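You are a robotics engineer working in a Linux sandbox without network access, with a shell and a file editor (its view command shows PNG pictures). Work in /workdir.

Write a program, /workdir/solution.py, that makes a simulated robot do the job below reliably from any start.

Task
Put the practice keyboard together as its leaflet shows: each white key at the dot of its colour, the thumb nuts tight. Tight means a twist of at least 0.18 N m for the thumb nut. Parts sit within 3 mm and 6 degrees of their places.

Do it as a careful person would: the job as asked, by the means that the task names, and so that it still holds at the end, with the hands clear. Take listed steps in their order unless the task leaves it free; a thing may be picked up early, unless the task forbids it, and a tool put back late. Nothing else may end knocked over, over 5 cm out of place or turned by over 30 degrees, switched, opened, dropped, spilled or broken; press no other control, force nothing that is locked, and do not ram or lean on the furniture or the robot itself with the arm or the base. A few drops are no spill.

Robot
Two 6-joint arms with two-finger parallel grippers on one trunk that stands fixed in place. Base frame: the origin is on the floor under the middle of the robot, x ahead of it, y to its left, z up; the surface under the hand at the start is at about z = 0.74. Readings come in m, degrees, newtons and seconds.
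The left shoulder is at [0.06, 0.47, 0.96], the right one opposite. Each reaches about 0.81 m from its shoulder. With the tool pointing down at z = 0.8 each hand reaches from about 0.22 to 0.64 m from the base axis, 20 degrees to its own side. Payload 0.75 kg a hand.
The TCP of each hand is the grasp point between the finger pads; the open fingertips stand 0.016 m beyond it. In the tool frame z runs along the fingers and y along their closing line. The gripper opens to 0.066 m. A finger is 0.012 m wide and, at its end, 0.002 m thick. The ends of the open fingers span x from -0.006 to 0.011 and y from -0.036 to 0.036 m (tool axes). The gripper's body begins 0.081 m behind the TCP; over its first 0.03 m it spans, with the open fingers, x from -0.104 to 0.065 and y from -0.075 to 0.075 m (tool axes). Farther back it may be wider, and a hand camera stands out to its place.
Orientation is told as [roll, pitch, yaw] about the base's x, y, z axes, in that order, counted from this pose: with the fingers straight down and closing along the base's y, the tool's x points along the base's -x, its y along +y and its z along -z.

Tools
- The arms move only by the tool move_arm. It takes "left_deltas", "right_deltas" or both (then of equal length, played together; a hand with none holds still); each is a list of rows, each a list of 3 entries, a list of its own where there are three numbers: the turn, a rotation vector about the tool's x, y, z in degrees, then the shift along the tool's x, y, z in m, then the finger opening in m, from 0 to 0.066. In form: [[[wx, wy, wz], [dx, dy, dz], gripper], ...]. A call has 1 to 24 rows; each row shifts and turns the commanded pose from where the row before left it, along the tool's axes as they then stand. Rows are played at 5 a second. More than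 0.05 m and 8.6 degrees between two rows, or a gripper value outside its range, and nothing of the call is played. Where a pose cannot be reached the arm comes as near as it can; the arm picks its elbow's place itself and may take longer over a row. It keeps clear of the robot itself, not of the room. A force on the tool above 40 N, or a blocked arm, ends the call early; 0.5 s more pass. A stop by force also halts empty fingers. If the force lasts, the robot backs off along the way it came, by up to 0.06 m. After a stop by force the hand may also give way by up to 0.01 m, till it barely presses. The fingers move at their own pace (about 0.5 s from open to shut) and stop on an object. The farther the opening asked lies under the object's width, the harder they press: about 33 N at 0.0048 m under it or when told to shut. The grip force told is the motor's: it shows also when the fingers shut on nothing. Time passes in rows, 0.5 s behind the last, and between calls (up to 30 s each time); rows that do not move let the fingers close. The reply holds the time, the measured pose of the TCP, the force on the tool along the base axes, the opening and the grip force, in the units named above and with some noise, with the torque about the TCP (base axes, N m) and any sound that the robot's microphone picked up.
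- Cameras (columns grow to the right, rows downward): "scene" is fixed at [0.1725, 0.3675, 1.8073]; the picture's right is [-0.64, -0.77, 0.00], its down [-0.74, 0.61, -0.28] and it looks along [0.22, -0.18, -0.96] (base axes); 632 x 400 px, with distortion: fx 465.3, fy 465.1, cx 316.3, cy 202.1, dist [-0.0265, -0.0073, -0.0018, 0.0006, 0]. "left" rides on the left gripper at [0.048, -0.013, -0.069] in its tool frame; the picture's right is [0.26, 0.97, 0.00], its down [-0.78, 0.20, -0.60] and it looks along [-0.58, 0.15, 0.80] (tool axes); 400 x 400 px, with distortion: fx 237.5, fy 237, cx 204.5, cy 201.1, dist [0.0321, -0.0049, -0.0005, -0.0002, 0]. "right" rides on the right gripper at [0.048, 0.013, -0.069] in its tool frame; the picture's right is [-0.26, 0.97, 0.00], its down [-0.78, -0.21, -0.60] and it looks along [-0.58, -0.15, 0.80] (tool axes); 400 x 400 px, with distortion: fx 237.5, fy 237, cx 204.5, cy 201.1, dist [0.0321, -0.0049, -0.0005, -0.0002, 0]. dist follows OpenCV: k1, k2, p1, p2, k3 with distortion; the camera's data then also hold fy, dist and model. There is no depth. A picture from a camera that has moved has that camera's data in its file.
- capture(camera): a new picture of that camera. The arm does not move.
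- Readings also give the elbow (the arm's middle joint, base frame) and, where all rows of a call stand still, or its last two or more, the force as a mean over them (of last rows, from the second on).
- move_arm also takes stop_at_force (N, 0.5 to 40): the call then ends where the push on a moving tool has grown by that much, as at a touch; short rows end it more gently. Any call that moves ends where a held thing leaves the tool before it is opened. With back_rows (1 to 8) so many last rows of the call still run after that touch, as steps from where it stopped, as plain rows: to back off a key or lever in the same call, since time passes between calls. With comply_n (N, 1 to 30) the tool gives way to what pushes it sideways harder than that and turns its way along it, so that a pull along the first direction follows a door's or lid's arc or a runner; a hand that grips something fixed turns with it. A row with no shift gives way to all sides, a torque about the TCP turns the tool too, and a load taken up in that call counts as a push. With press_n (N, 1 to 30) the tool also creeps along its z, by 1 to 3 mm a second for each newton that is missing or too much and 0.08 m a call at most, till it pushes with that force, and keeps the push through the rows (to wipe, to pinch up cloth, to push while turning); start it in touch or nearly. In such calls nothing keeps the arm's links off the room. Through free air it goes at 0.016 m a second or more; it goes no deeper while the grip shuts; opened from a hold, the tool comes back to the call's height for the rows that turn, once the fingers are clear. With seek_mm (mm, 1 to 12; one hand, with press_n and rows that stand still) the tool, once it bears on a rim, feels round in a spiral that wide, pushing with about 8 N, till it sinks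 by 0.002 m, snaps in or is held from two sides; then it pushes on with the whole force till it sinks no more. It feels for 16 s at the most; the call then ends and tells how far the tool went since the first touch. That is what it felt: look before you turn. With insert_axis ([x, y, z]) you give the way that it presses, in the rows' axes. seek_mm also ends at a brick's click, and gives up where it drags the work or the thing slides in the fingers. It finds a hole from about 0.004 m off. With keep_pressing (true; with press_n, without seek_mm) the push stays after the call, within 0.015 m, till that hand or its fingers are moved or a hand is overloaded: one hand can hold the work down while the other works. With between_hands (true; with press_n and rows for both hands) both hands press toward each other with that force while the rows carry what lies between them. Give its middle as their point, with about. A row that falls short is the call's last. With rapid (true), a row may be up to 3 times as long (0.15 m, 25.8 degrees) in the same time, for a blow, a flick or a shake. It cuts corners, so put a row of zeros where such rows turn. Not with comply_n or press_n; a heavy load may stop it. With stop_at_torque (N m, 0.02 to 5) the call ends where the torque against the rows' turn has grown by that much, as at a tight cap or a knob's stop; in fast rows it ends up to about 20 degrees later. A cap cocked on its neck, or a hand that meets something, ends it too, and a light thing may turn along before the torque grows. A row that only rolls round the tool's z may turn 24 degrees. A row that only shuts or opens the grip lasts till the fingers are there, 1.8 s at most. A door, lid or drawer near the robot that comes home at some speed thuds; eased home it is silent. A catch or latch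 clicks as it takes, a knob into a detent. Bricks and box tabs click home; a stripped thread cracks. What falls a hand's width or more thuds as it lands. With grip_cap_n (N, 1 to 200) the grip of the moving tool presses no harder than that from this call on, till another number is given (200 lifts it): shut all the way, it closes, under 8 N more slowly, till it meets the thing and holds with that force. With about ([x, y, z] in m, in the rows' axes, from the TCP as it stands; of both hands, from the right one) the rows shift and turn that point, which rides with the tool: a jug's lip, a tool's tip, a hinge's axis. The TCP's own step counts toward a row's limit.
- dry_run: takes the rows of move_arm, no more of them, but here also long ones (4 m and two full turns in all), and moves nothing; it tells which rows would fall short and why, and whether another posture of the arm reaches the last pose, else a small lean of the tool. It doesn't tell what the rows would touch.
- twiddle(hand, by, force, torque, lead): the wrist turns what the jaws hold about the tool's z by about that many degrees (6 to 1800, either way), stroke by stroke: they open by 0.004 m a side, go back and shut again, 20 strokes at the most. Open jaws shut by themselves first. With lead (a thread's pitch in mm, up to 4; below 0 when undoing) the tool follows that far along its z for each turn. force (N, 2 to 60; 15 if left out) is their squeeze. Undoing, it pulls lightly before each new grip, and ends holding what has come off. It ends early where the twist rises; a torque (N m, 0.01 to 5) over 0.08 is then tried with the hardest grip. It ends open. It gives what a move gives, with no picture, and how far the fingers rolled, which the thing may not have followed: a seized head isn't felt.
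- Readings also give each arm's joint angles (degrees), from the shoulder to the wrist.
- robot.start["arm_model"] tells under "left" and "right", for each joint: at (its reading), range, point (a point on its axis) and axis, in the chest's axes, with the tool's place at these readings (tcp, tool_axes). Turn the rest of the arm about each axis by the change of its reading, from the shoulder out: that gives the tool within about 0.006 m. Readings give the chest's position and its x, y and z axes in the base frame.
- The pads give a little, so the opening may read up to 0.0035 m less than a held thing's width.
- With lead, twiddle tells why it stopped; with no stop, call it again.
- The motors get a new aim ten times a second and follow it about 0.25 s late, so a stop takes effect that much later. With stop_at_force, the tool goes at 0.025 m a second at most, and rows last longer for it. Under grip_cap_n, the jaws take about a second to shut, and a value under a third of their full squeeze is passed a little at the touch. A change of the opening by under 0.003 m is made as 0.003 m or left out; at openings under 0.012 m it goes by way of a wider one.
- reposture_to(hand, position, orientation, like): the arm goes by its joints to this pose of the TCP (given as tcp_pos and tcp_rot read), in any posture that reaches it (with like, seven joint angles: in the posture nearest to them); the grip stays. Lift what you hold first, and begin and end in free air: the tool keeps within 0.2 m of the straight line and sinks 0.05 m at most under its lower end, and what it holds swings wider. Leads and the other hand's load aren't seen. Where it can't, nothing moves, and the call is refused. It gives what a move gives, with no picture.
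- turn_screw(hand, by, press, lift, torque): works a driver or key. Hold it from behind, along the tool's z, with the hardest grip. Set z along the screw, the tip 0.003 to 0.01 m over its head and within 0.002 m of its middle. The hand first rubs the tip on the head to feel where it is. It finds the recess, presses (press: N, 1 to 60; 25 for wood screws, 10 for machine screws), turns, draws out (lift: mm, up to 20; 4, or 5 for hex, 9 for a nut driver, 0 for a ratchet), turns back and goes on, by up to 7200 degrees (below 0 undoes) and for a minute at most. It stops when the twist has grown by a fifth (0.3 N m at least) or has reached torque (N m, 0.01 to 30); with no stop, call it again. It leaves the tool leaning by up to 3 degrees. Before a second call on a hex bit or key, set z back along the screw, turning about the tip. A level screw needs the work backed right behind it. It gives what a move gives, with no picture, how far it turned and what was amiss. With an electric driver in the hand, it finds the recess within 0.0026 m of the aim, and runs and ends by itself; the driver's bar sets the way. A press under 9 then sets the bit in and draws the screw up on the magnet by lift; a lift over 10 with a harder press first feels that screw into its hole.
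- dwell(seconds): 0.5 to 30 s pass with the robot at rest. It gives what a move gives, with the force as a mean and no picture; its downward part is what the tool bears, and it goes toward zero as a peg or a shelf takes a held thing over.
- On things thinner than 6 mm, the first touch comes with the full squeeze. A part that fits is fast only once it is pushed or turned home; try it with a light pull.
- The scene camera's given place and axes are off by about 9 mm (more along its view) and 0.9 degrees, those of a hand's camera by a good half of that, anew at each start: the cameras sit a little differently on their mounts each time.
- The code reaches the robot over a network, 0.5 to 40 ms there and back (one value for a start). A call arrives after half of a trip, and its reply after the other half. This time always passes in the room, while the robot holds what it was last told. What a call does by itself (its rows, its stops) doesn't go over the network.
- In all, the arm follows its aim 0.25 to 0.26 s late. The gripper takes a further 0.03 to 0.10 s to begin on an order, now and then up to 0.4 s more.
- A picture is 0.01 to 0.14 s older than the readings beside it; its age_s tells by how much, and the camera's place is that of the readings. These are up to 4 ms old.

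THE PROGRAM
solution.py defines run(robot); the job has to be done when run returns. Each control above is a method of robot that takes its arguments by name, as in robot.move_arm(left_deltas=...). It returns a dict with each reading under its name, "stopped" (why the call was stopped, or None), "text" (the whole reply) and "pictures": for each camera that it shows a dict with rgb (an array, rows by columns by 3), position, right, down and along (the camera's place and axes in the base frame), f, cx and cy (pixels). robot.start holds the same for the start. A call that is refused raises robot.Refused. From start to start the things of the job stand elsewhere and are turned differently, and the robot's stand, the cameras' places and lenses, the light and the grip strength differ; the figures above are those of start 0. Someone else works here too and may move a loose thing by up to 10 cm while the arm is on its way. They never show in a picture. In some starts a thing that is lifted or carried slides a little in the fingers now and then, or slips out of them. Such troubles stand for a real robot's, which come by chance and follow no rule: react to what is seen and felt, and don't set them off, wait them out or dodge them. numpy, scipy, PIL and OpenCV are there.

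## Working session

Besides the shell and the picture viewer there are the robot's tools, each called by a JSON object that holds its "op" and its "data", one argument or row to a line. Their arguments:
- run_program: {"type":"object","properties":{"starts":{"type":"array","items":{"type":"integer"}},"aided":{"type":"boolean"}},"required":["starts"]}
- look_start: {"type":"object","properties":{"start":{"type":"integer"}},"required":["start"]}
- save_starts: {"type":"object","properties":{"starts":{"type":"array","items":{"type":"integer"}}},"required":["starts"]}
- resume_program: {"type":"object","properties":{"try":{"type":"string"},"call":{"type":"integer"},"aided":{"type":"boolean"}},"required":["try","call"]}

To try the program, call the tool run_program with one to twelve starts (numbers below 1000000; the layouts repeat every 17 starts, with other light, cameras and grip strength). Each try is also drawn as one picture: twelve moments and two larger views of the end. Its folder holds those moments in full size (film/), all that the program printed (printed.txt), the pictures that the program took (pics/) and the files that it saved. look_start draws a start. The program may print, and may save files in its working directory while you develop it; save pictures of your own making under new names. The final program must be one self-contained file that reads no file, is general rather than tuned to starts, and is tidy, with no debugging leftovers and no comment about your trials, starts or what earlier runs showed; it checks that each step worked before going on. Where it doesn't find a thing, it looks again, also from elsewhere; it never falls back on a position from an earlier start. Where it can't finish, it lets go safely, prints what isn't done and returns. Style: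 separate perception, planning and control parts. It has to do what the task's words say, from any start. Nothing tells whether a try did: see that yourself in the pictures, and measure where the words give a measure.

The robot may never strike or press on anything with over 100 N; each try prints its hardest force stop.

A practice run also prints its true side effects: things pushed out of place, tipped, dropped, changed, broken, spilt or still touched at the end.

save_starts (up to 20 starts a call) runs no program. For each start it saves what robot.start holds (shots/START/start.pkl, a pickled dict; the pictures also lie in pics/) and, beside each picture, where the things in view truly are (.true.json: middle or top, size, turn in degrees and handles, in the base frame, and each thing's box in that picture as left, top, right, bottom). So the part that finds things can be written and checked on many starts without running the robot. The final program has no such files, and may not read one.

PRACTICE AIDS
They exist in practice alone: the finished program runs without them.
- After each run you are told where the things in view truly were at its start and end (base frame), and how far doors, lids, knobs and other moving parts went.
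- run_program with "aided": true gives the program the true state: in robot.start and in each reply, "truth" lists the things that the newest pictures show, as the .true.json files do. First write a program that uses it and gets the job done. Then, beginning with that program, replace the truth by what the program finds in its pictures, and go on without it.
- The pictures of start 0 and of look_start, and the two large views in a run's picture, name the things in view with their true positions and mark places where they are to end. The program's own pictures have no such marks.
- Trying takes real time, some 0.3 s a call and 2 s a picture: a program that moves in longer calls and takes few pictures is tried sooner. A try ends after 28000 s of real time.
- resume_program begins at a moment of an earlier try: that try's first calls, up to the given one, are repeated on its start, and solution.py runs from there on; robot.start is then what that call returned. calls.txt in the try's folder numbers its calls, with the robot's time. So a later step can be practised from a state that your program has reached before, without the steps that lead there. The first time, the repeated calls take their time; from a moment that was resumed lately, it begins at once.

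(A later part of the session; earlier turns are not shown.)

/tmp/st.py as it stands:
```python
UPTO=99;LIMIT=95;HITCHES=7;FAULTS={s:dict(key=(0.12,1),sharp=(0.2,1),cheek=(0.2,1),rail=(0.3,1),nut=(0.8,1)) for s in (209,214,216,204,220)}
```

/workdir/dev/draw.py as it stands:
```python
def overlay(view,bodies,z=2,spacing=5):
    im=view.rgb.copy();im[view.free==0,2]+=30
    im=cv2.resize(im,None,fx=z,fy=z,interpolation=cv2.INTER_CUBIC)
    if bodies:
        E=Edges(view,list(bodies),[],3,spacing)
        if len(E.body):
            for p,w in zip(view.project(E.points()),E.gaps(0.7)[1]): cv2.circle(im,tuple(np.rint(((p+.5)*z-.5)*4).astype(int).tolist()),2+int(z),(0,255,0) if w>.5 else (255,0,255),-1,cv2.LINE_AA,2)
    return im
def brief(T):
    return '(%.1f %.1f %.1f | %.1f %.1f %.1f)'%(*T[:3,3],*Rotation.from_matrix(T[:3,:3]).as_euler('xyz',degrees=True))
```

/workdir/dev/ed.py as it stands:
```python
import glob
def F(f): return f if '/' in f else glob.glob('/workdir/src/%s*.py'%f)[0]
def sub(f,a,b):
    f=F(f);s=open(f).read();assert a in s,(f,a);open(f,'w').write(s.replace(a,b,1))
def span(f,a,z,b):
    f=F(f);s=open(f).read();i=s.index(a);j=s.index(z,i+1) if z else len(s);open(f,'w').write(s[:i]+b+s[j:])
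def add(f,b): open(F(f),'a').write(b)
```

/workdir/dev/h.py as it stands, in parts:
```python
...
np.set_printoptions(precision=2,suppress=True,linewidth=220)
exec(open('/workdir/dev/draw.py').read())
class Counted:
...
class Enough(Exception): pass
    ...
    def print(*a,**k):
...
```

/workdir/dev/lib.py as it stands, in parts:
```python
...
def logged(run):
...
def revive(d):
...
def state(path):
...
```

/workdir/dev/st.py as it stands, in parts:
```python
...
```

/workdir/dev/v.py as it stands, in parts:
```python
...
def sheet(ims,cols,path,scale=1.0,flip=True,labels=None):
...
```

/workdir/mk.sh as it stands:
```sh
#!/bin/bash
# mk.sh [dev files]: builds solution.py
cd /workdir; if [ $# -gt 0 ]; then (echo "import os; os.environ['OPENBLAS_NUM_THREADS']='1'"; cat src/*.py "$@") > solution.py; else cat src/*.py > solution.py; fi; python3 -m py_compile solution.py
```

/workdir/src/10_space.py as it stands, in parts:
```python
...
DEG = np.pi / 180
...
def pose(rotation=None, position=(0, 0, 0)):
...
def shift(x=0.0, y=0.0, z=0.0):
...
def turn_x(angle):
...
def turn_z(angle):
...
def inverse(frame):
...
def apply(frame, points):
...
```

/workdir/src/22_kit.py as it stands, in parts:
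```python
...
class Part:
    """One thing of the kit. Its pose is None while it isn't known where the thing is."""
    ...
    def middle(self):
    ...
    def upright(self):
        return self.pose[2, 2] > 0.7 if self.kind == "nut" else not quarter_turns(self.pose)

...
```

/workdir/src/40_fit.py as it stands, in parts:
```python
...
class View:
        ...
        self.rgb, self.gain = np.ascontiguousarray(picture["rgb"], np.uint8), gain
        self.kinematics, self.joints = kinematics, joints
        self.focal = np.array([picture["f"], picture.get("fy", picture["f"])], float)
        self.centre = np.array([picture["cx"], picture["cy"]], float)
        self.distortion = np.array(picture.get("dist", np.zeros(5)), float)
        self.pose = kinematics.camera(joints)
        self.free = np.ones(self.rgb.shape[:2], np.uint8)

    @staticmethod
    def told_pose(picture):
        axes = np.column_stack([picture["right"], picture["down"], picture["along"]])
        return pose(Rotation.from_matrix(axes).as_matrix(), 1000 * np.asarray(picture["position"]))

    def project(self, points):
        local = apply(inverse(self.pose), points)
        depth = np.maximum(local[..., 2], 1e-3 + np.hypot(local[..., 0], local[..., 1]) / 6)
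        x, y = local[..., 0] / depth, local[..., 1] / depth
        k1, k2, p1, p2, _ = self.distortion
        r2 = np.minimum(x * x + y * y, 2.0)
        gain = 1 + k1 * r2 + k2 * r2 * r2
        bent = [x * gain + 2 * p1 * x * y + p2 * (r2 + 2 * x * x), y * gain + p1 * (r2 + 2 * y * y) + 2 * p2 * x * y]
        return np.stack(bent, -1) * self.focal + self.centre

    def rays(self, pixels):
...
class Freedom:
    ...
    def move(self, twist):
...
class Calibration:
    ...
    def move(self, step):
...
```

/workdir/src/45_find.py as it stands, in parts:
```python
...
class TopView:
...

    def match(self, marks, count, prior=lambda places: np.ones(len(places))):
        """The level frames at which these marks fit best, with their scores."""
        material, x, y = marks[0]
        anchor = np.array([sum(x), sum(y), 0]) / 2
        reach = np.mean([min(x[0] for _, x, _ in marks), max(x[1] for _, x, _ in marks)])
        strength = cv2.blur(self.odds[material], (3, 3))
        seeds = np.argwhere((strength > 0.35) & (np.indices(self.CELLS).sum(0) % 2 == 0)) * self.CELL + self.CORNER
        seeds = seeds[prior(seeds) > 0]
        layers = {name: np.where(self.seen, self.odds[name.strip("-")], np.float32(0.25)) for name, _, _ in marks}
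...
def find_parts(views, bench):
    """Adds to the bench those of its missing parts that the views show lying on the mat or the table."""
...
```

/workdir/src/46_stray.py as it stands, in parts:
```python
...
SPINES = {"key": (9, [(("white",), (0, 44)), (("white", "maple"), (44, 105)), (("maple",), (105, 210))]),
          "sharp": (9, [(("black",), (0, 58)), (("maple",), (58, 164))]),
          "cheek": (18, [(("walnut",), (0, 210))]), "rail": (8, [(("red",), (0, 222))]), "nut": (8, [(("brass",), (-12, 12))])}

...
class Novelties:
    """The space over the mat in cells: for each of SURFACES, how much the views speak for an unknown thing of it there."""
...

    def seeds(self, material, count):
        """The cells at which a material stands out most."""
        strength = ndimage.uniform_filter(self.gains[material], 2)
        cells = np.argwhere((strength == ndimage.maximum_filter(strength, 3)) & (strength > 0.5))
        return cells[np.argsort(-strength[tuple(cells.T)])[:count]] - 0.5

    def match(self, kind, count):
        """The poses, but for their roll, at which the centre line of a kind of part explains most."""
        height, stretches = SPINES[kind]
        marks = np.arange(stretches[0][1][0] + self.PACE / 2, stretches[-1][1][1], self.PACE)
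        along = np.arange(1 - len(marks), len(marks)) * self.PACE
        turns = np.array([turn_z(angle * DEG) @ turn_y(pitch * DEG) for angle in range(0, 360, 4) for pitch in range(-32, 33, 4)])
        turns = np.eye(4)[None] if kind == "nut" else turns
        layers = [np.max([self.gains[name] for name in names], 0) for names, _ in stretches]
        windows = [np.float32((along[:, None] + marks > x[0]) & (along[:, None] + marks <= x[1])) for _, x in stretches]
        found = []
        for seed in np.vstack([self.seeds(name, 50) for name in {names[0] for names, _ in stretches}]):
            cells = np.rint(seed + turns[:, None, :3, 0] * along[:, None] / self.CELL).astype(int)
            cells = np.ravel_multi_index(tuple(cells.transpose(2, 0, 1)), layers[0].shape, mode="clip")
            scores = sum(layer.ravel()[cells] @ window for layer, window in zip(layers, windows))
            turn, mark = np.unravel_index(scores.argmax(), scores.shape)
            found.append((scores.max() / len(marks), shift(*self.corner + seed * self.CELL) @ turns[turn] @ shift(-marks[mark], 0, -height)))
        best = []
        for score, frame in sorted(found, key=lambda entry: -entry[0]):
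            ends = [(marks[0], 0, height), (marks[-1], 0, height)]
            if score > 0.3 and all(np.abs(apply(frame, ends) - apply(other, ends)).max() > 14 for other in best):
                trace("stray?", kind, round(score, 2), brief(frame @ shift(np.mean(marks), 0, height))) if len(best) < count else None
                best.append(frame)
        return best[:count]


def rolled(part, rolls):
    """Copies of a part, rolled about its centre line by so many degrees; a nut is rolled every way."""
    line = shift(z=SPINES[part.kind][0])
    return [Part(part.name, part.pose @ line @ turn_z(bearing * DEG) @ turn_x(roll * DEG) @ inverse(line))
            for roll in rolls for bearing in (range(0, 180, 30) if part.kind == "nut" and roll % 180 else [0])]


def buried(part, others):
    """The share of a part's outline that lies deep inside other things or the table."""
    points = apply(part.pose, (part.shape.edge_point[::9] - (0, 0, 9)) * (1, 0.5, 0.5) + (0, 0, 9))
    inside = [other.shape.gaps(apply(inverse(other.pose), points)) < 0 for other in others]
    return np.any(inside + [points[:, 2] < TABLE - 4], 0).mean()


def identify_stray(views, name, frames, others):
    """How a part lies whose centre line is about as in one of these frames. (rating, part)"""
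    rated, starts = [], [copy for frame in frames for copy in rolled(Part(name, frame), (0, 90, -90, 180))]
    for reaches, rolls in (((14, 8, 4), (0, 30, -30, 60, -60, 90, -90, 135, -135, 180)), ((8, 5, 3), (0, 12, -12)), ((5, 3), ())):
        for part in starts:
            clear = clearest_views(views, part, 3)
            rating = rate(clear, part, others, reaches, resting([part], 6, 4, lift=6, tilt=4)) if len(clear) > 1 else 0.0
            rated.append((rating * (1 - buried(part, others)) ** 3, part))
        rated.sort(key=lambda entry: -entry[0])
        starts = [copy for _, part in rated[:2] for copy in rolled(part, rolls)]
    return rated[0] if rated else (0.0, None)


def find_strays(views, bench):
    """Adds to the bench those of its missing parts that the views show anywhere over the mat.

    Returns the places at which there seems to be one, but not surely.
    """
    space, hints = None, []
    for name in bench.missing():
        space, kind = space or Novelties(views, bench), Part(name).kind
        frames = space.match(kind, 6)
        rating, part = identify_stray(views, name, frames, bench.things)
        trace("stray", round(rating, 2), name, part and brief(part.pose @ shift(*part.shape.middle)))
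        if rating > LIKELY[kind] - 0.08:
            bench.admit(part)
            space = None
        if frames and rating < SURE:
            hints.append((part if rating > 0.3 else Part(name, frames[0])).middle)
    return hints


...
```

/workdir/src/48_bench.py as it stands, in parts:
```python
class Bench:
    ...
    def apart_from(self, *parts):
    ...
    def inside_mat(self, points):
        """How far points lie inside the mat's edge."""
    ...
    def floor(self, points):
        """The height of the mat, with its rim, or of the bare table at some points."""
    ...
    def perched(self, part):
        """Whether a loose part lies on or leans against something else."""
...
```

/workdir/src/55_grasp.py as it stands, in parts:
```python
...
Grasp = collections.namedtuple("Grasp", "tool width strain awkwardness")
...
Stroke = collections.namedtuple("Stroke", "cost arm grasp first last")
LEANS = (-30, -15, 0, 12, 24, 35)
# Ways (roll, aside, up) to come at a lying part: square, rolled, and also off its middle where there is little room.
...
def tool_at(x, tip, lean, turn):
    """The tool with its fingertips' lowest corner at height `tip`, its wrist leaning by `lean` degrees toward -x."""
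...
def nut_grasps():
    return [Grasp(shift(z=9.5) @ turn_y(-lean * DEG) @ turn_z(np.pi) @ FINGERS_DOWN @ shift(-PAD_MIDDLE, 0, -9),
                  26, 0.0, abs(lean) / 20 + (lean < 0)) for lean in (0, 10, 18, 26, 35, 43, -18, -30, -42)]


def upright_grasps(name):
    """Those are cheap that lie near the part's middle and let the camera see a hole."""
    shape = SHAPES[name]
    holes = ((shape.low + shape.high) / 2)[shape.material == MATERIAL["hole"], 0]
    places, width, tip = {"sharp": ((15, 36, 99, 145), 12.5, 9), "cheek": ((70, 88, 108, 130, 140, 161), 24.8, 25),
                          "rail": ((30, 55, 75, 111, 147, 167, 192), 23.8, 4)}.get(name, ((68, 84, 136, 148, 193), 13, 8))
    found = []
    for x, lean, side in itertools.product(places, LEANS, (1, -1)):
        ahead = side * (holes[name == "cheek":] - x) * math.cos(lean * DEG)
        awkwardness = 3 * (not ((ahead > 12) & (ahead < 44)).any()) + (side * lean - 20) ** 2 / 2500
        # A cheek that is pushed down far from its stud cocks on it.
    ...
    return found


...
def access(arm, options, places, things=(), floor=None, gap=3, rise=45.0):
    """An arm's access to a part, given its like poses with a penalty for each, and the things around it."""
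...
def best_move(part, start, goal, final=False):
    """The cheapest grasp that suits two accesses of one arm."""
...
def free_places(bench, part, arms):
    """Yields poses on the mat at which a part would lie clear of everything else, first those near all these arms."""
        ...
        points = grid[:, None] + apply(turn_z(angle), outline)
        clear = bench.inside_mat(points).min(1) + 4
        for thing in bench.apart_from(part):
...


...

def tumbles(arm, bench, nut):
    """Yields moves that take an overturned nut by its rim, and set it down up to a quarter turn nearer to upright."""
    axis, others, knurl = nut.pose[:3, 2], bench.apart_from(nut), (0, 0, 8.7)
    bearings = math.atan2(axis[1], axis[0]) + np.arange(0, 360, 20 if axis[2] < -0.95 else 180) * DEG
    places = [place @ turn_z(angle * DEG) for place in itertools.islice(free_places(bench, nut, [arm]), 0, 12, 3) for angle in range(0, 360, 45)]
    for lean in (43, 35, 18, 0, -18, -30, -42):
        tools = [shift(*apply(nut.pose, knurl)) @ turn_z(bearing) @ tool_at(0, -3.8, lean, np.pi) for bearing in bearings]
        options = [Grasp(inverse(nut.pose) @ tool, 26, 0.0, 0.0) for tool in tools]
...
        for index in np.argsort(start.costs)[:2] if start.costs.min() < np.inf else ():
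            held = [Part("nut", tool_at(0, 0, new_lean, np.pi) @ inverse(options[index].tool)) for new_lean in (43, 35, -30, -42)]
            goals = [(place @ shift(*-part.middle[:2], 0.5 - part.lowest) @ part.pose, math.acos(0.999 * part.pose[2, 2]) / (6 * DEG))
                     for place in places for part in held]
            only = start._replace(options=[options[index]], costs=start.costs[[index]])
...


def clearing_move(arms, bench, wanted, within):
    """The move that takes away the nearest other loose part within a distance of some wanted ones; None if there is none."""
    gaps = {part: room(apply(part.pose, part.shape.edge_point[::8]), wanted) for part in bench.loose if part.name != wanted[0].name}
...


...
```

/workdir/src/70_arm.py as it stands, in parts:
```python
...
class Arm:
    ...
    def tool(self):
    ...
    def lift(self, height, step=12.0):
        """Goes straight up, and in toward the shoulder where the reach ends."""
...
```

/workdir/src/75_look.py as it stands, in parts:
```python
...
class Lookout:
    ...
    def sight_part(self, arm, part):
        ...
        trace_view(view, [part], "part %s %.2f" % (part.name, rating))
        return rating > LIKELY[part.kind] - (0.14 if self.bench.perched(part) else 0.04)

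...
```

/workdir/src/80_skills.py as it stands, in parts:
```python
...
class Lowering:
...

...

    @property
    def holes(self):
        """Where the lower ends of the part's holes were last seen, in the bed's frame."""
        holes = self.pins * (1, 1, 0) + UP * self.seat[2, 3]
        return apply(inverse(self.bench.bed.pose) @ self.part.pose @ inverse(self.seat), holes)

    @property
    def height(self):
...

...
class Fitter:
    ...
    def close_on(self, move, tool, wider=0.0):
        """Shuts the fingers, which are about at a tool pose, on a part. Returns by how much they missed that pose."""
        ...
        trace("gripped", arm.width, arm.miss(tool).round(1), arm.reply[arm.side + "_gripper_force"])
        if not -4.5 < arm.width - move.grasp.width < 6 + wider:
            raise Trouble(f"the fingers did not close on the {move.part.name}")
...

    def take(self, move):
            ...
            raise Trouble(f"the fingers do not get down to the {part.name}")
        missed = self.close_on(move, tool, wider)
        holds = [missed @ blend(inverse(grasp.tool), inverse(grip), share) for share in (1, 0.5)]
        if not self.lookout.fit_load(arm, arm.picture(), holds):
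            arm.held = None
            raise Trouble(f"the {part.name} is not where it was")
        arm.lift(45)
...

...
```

```bash
cd /workdir; cat > /tmp/e.py <<'EOF'
import sys;sys.path.insert(0,'/workdir/dev')
from ed import *
sub('22',"self.pose[2, 2] > 0.7 if","self.pose[2, 2] > 0.95 if")
sub('22','''    @property
    def lowest''','''    @property
    def on_edge(self):
        """Whether this is a nut that lies on neither of its faces. It mirrors the room then, and its turn is hard to see."""
        return self.kind == "nut" and abs(self.pose[2, 2]) < 0.95

    @property
    def lowest''')
span('55','def tumbles','def clearing_move','''def tumbles(arm, bench, nut):
    """Yields moves that take an overturned nut, best by its rim, and set it down up to a quarter turn nearer to upright."""
    axis, others, knurl = nut.pose[:3, 2], bench.apart_from(nut), (0, 0, 8.7)
    bearings = math.atan2(axis[1], axis[0]) + np.arange(0, 360, 15) * DEG
    places = [place @ turn_z(angle * DEG) for place in itertools.islice(free_places(bench, nut, [arm]), 0, 12, 3) for angle in range(0, 360, 45)]
    for lean in NUT_LEANS:
        tools = [shift(*apply(nut.pose, knurl)) @ turn_z(bearing) @ tool_at(0, -3.8, lean, np.pi) for bearing in bearings]
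        options = [Grasp(inverse(nut.pose) @ tool, 26, 8 * abs(tool[:3, 1] @ axis), 0.0) for tool in tools]
        start = access(arm, options, [(nut.pose, 0)], others, bench.floor)
        costs = start.costs + [grasp.strain for grasp in options]
        for index in np.argsort(costs)[:2] if costs.min() < np.inf else ():
            held = [Part("nut", tool_at(0, 0, new_lean, np.pi) @ inverse(options[index].tool)) for new_lean in NUT_LEANS]
            goals = [(place @ shift(*-part.middle[:2], 0.5 - part.lowest) @ part.pose, math.acos(0.999 * part.pose[2, 2]) / (6 * DEG))
                     for place in places for part in sorted(held, key=lambda part: -part.pose[2, 2])[:3]]
            only = start._replace(options=[options[index]], costs=start.costs[[index]])
            yield best_move(nut, only, access(arm, only.options, goals, others, bench.floor))


''')
sub('55',"LEANS = (-30, -15, 0, 12, 24, 35)","LEANS, NUT_LEANS = (-30, -15, 0, 12, 24, 35), (0, 10, 18, 26, 35, 43, -18, -30, -42)")
sub('55',"for lean in (0, 10, 18, 26, 35, 43, -18, -30, -42)]","for lean in NUT_LEANS]")
sub('55',"clear = bench.inside_mat(points).min(1) + 4","clear = bench.inside_mat(points).min(1) + (4 if part.upright else -12)")
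sub('75',"(0.14 if self.bench.perched(part) else 0.04)","(0.35 if part.on_edge else 0.14 if self.bench.perched(part) else 0.04)")
sub('80',"if not -4.5 < arm.width - move.grasp.width < 6 + wider:","if not (-18 if move.part.on_edge else -4.5) < arm.width - move.grasp.width < 6 + wider:")
sub('80','''        missed = self.close_on(move, tool, wider)
''','''        missed = self.close_on(move, tool, wider)
        if part.on_edge:
            arm.lift(45)
            return
''')
sub('46','''    def seeds(self, material, count):
        """The cells at which a material stands out most."""
        strength = ndimage.uniform_filter(self.gains[material], 2)
        cells = np.argwhere((strength == ndimage.maximum_filter(strength, 3)) & (strength > 0.5))''','''    def seeds(self, material, count):
        """The cells at which a material stands out most."""
        strength = ndimage.uniform_filter(self.gains[material], 6 if material == "brass" else 2)
        cells = np.argwhere((strength == ndimage.maximum_filter(strength, 3)) & (strength > 0.5 * (material != "brass")))''')
span('46','def rolled','def buried','''def rolled(part, rolls):
    """Copies of a part, rolled about its centre line by so many degrees; a nut is rolled every way."""
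    line = shift(z=SPINES[part.kind][0])
    return [Part(part.name, part.pose @ line @ turn_z(bearing * DEG) @ turn_x(roll * DEG) @ inverse(line))
            for roll in rolls for bearing in (range(0, 180, 30) if part.kind == "nut" and roll % 180 else [0])]


''')
span('46','def identify_stray','        for part in starts','''def identify_stray(views, name, frames, others):
    """How a part lies whose centre line is about as in one of these frames. (rating, part)"""
    all_round = (0, 30, -30, 60, -60, 90, -90, 135, -135, 180)
    stages = [((0, 90, -90, 180), (14, 8, 4)), (all_round, (8, 5, 3)), ((0, 12, -12), (5, 3))]
    rated, best = [], [Part(name, frame) for frame in frames]
    for rolls, reaches in stages[name == "nut":]:
''')
sub('46','        for part in starts:','        for part in [copy for part in best for copy in rolled(part, rolls)]:')
sub('46',"        starts = [copy for _, part in rated[:2] for copy in rolled(part, rolls)]","        best = [part for _, part in rated[:2]]")
sub('46',"space.match(kind, 6)",'space.match(kind, 3 if kind == "nut" else 6)')
EOF
python3 /tmp/e.py && ./mk.sh; cd dev; python3 a_.py
```

```text
['(488.6 57.8 803.9 | -133.7 -3.1 117.0)'] 1 12
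['(487.7 57.8 807.3 | -53.2 -48.4 -100.9)'] 1 10
  move ('left', False, np.float64(11.1), '(483.6 58.0 819.3 | 180.0 -10.0 3.4)', '(267.8 354.9 774.2 | -180.0 -43.0 -90.2)', 'up', np.float64(0.4), np.float64(0.82)) 2
[] 0
[] 0
[] 0
[] 0
['(270.1 -95.3 755.8 | -180.0 -0.0 -0.5)'] 0
['(269.6 -349.9 755.9 | 180.0 -0.1 34.7)'] 0
  move ('right', False, np.float64(16.7), '(269.2 -362.3 762.8 | -180.0 -43.0 88.2)', '(310.7 -300.4 781.0 | 180.0 42.0 180.0)', 'up', np.float64(-1.0), np.float64(-0.09)) 2
  move ('right', False, np.float64(2.4), '(325.9 -300.4 780.6 | 180.0 42.0 0.0)', '(286.9 -342.0 770.0 | -180.0 -43.0 90.0)', 'up', np.float64(-0.09), np.float64(0.98)) 2
  move ('right', False, np.float64(2.8), '(284.6 -330.1 771.1 | 172.1 6.2 38.0)', '(267.3 -4.8 767.3 | 180.0 0.0 90.0)', 'up', np.float64(0.98), np.float64(1.0)) 4
  move ('left', True, np.float64(1.1), '(266.5 1.1 767.3 | 180.0 0.0 -75.0)', '(480.5 142.9 841.8 | -180.0 0.0 -59.9)', 'up', np.float64(1.0), np.float64(1.0)) 1
```

```bash
cd /workdir; cat > /tmp/e.py <<'EOF'
import sys;sys.path.insert(0,'/workdir/dev')
from ed import *
span('46','    def seeds','    def match','''    @staticmethod
    def seeds(layer, size):
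        """The cells round which a layer of gains is highest."""
        strength = ndimage.uniform_filter(layer, size)
        cells = np.argwhere((strength == ndimage.maximum_filter(strength, 3)) & (strength > 1 / size))
        return cells[np.argsort(-strength[tuple(cells.T)])[:50]] - 0.5

''')
sub('46','''np.vstack([self.seeds(name, 50) for name in {names[0] for names, _ in stretches}]):''','''self.seeds(layers[0], 4) if kind == "nut" else np.vstack([self.seeds(self.gains[name], 2) for name in leading]):''')
sub('46','''        found = []
        for seed''','''        found, leading = [], {names[0] for names, _ in stretches}
        for seed''')
sub('46','(("brass",), (-12, 12))','(("brass", "white"), (-12, 12))')
EOF
python3 /tmp/e.py && ./mk.sh; cd dev; sed -i '/^b.fitted=b.fitted\[:15\]/,$d' a_.py; cp a_.py n4.py; grep -n "^def trace\|trace *=" lib.py; python3 n4.py; cat > a_.py <<'EOF'
import lib
from lib import *
lib.trace=print
L=logged('034_start215');J=state('034_start215/state_805.pkl');b=J.bench;b.loose=[]
V=[revive(L[n])[0] for n in (265,266,267)];find_parts(V,b);print(b.floor(np.array([205,-312,0])))
sheet([cv2.resize(cv2.getRectSubPix(v.rgb,(70,70),tuple(map(float,v.project(np.array([205.,-312,748]))))),None,fx=4,fy=4,interpolation=cv2.INTER_CUBIC) for v in V],3,'/workdir/pics/a.png')
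EOF
python3 a_.py
```

```text
17:def trace(*a):
['(488.5 57.5 804.9 | -124.4 -1.1 118.1)'] 1 16
['(487.7 57.7 806.7 | 64.2 -3.1 113.9)'] 1 15
  move ('left', False, np.float64(11.5), '(483.6 57.5 818.8 | 180.0 -10.0 7.4)', '(267.8 354.9 773.0 | -180.0 -43.0 -90.2)', 'up', np.float64(0.43), np.float64(0.84)) 1
[] 1
[] 1
[('(500.4 309.6 759.0 | -38.2 19.5 22.0)', array([0.01, 0.67, 0.74]))] 1
['(208.1 -315.6 747.9 | -94.3 -0.4 22.8)'] 1
['(270.1 -95.3 755.8 | -180.0 -0.0 -0.5)'] 0
['(269.6 -349.9 755.9 | 180.0 -0.1 34.7)'] 0
find nut 0.84 0.52 nut (205.8 -312.9 746.8 | -180.0 0.1 171.1)
find nut 0.79 0.4 nut (205.1 -316.7 746.5 | 180.0 -0.0 -1.5)
find nut 0.75 0.0 None None
find nut 0.74 0.0 None None
find nut 0.7 0.36 nut (206.7 -312.1 746.4 | 0.0 -0.0 -33.7)
739.8236768301128
```

View /workdir/pics/a.png

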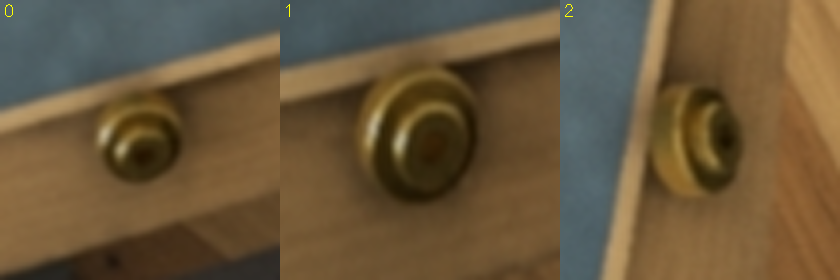

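```bash
cd /workdir/dev; cat > a_.py <<'EOF'
import lib
from lib import *
ca=lib.colour_agreement
lib.colour_agreement=lambda v,p,o: 1.0 if p.kind=='nut' else ca(v,p,o)
for run,c,sets,keep in (('034_start214',634,((245,246,247),(252,253,254),(259,260,261)),1),('034_start214',905,((316,317,318),(327,328,329)),0),('034_start204',1288,((411,412,413),(452,453,454),(421,422,423),(424,425,426),(418,419,420)),0),('034_start215',805,((265,266,267),),0)):
    L=logged(run)
    for ns in sets:
        b=state(f'{run}/state_{c}.pkl').bench;b.loose=b.loose[:keep];V=[revive(L[n])[0] for n in ns];print(run,ns)
        for f in Novelties(V,b).match('nut',3):
            r,p=identify_stray(V,'nut',[f],b.things)
            if r>.3: print('   %.2f col %.2f'%(r,ca(V,p,b.things)),p.middle.round(),p.pose[:3,2].round(2))
EOF
python3 a_.py
```

```text
034_start214 (245, 246, 247)
   0.62 col 0.77 [489.  57. 803.] [-0.66 -0.36 -0.66]
034_start214 (252, 253, 254)
034_start214 (259, 260, 261)
034_start214 (316, 317, 318)
   0.49 col 0.47 [305.  37. 776.] [ 0.4   0.65 -0.64]
034_start214 (327, 328, 329)
034_start204 (411, 412, 413)
   0.43 col 0.60 [501. 303. 746.] [ 0.44 -0.74  0.5 ]
034_start204 (452, 453, 454)
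   0.44 col 0.79 [499. 300. 757.] [0.18 0.98 0.08]
034_start204 (421, 422, 423)
034_start204 (424, 425, 426)
   0.49 col 0.59 [326. 213. 775.] [ 0.56 -0.31 -0.77]
034_start204 (418, 419, 420)
   0.62 col 0.50 [500. 310. 759.] [0.04 0.58 0.82]
034_start215 (265, 266, 267)
   0.72 col 0.60 [ 208. -313.  749.] [-0.48  0.1  -0.87]
```

```bash
cd /workdir; wc -l src/*.py dev/*.py; cat mk.sh; cat dev/full.sh; cat dev/rs.sh
```

```text
    14 src/00_head.py
    79 src/10_space.py
    33 src/15_looks.py
    91 src/20_shapes.py
   113 src/22_kit.py
    79 src/30_kinematics.py
    38 src/32_hand.py
   336 src/40_fit.py
   374 src/45_find.py
   147 src/46_stray.py
    81 src/48_bench.py
   121 src/50_plan.py
   325 src/55_grasp.py
   221 src/70_arm.py
   267 src/75_look.py
   269 src/80_skills.py
    76 src/85_screw.py
   136 src/90_run.py
     4 dev/a3.py
    11 dev/a_.py
    33 dev/ba0.py
    35 dev/ba1.py
    50 dev/ba2.py
    19 dev/c1.py
    17 dev/d1.py
    11 dev/d2.py
    13 dev/d3.py
     6 dev/d4.py
    10 dev/draw.py
     7 dev/ed.py
    19 dev/f1.py
    13 dev/f2.py
    14 dev/f3.py
    46 dev/geo.py
    74 dev/h.py
    10 dev/k1.py
    28 dev/k2.py
    27 dev/kin0.py
    49 dev/lib.py
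    36 dev/m1.py
    22 dev/m10.py
    11 dev/m11.py
    11 dev/m2.py
     7 dev/m3.py
    11 dev/m4.py
    14 dev/m5.py
    13 dev/m6.py
    24 dev/m7.py
    30 dev/m8.py
    32 dev/m9.py
    12 dev/n1.py
    11 dev/n2.py
    24 dev/n3.py
    21 dev/n4.py
    12 dev/o1.py
    37 dev/p1.py
     8 dev/p2.py
    21 dev/pl.py
    21 dev/s1.py
     4 dev/show.py
    14 dev/st.py
     5 dev/t1.py
    15 dev/t2.py
    11 dev/t3.py
    21 dev/t4.py
    13 dev/t5.py
     5 dev/t6.py
    11 dev/v.py
    29 dev/x1.py
    24 dev/x10.py
    51 dev/x2.py
    20 dev/x3.py
    21 dev/x4.py
    11 dev/x5.py
    21 dev/x6.py
    17 dev/x7.py
     0 dev/x8.py
    45 dev/x9.py
    31 dev/xlib.py
  4043 total
#!/bin/bash
# mk.sh [dev files]: builds solution.py
cd /workdir; if [ $# -gt 0 ]; then (echo "import os; os.environ['OPENBLAS_NUM_THREADS']='1'"; cat src/*.py "$@") > solution.py; else cat src/*.py > solution.py; fi; python3 -m py_compile solution.py
#!/bin/bash
# full.sh UPTO LIMIT_MINUTES [HITCHES] [FAULTS]: builds solution.py with the harness for whole tries
cd /workdir; echo "UPTO=$1;LIMIT=$2;HITCHES=${3:-4};FAULTS=${4:-dict()}" > /tmp/st.py && ./mk.sh dev/h.py /tmp/st.py; date
#!/bin/bash
# rs.sh RUNDIR CALL UPTO LIMIT_MINUTES [driver]: builds solution.py to resume
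cd /workdir; ls runs/$1/state_$2.pkl && echo "STATE='$1/state_$2.pkl';UPTO=$3;LIMIT=$4" > /tmp/st.py && ./mk.sh dev/h.py /tmp/st.py dev/${5:-x8}.py; date
```

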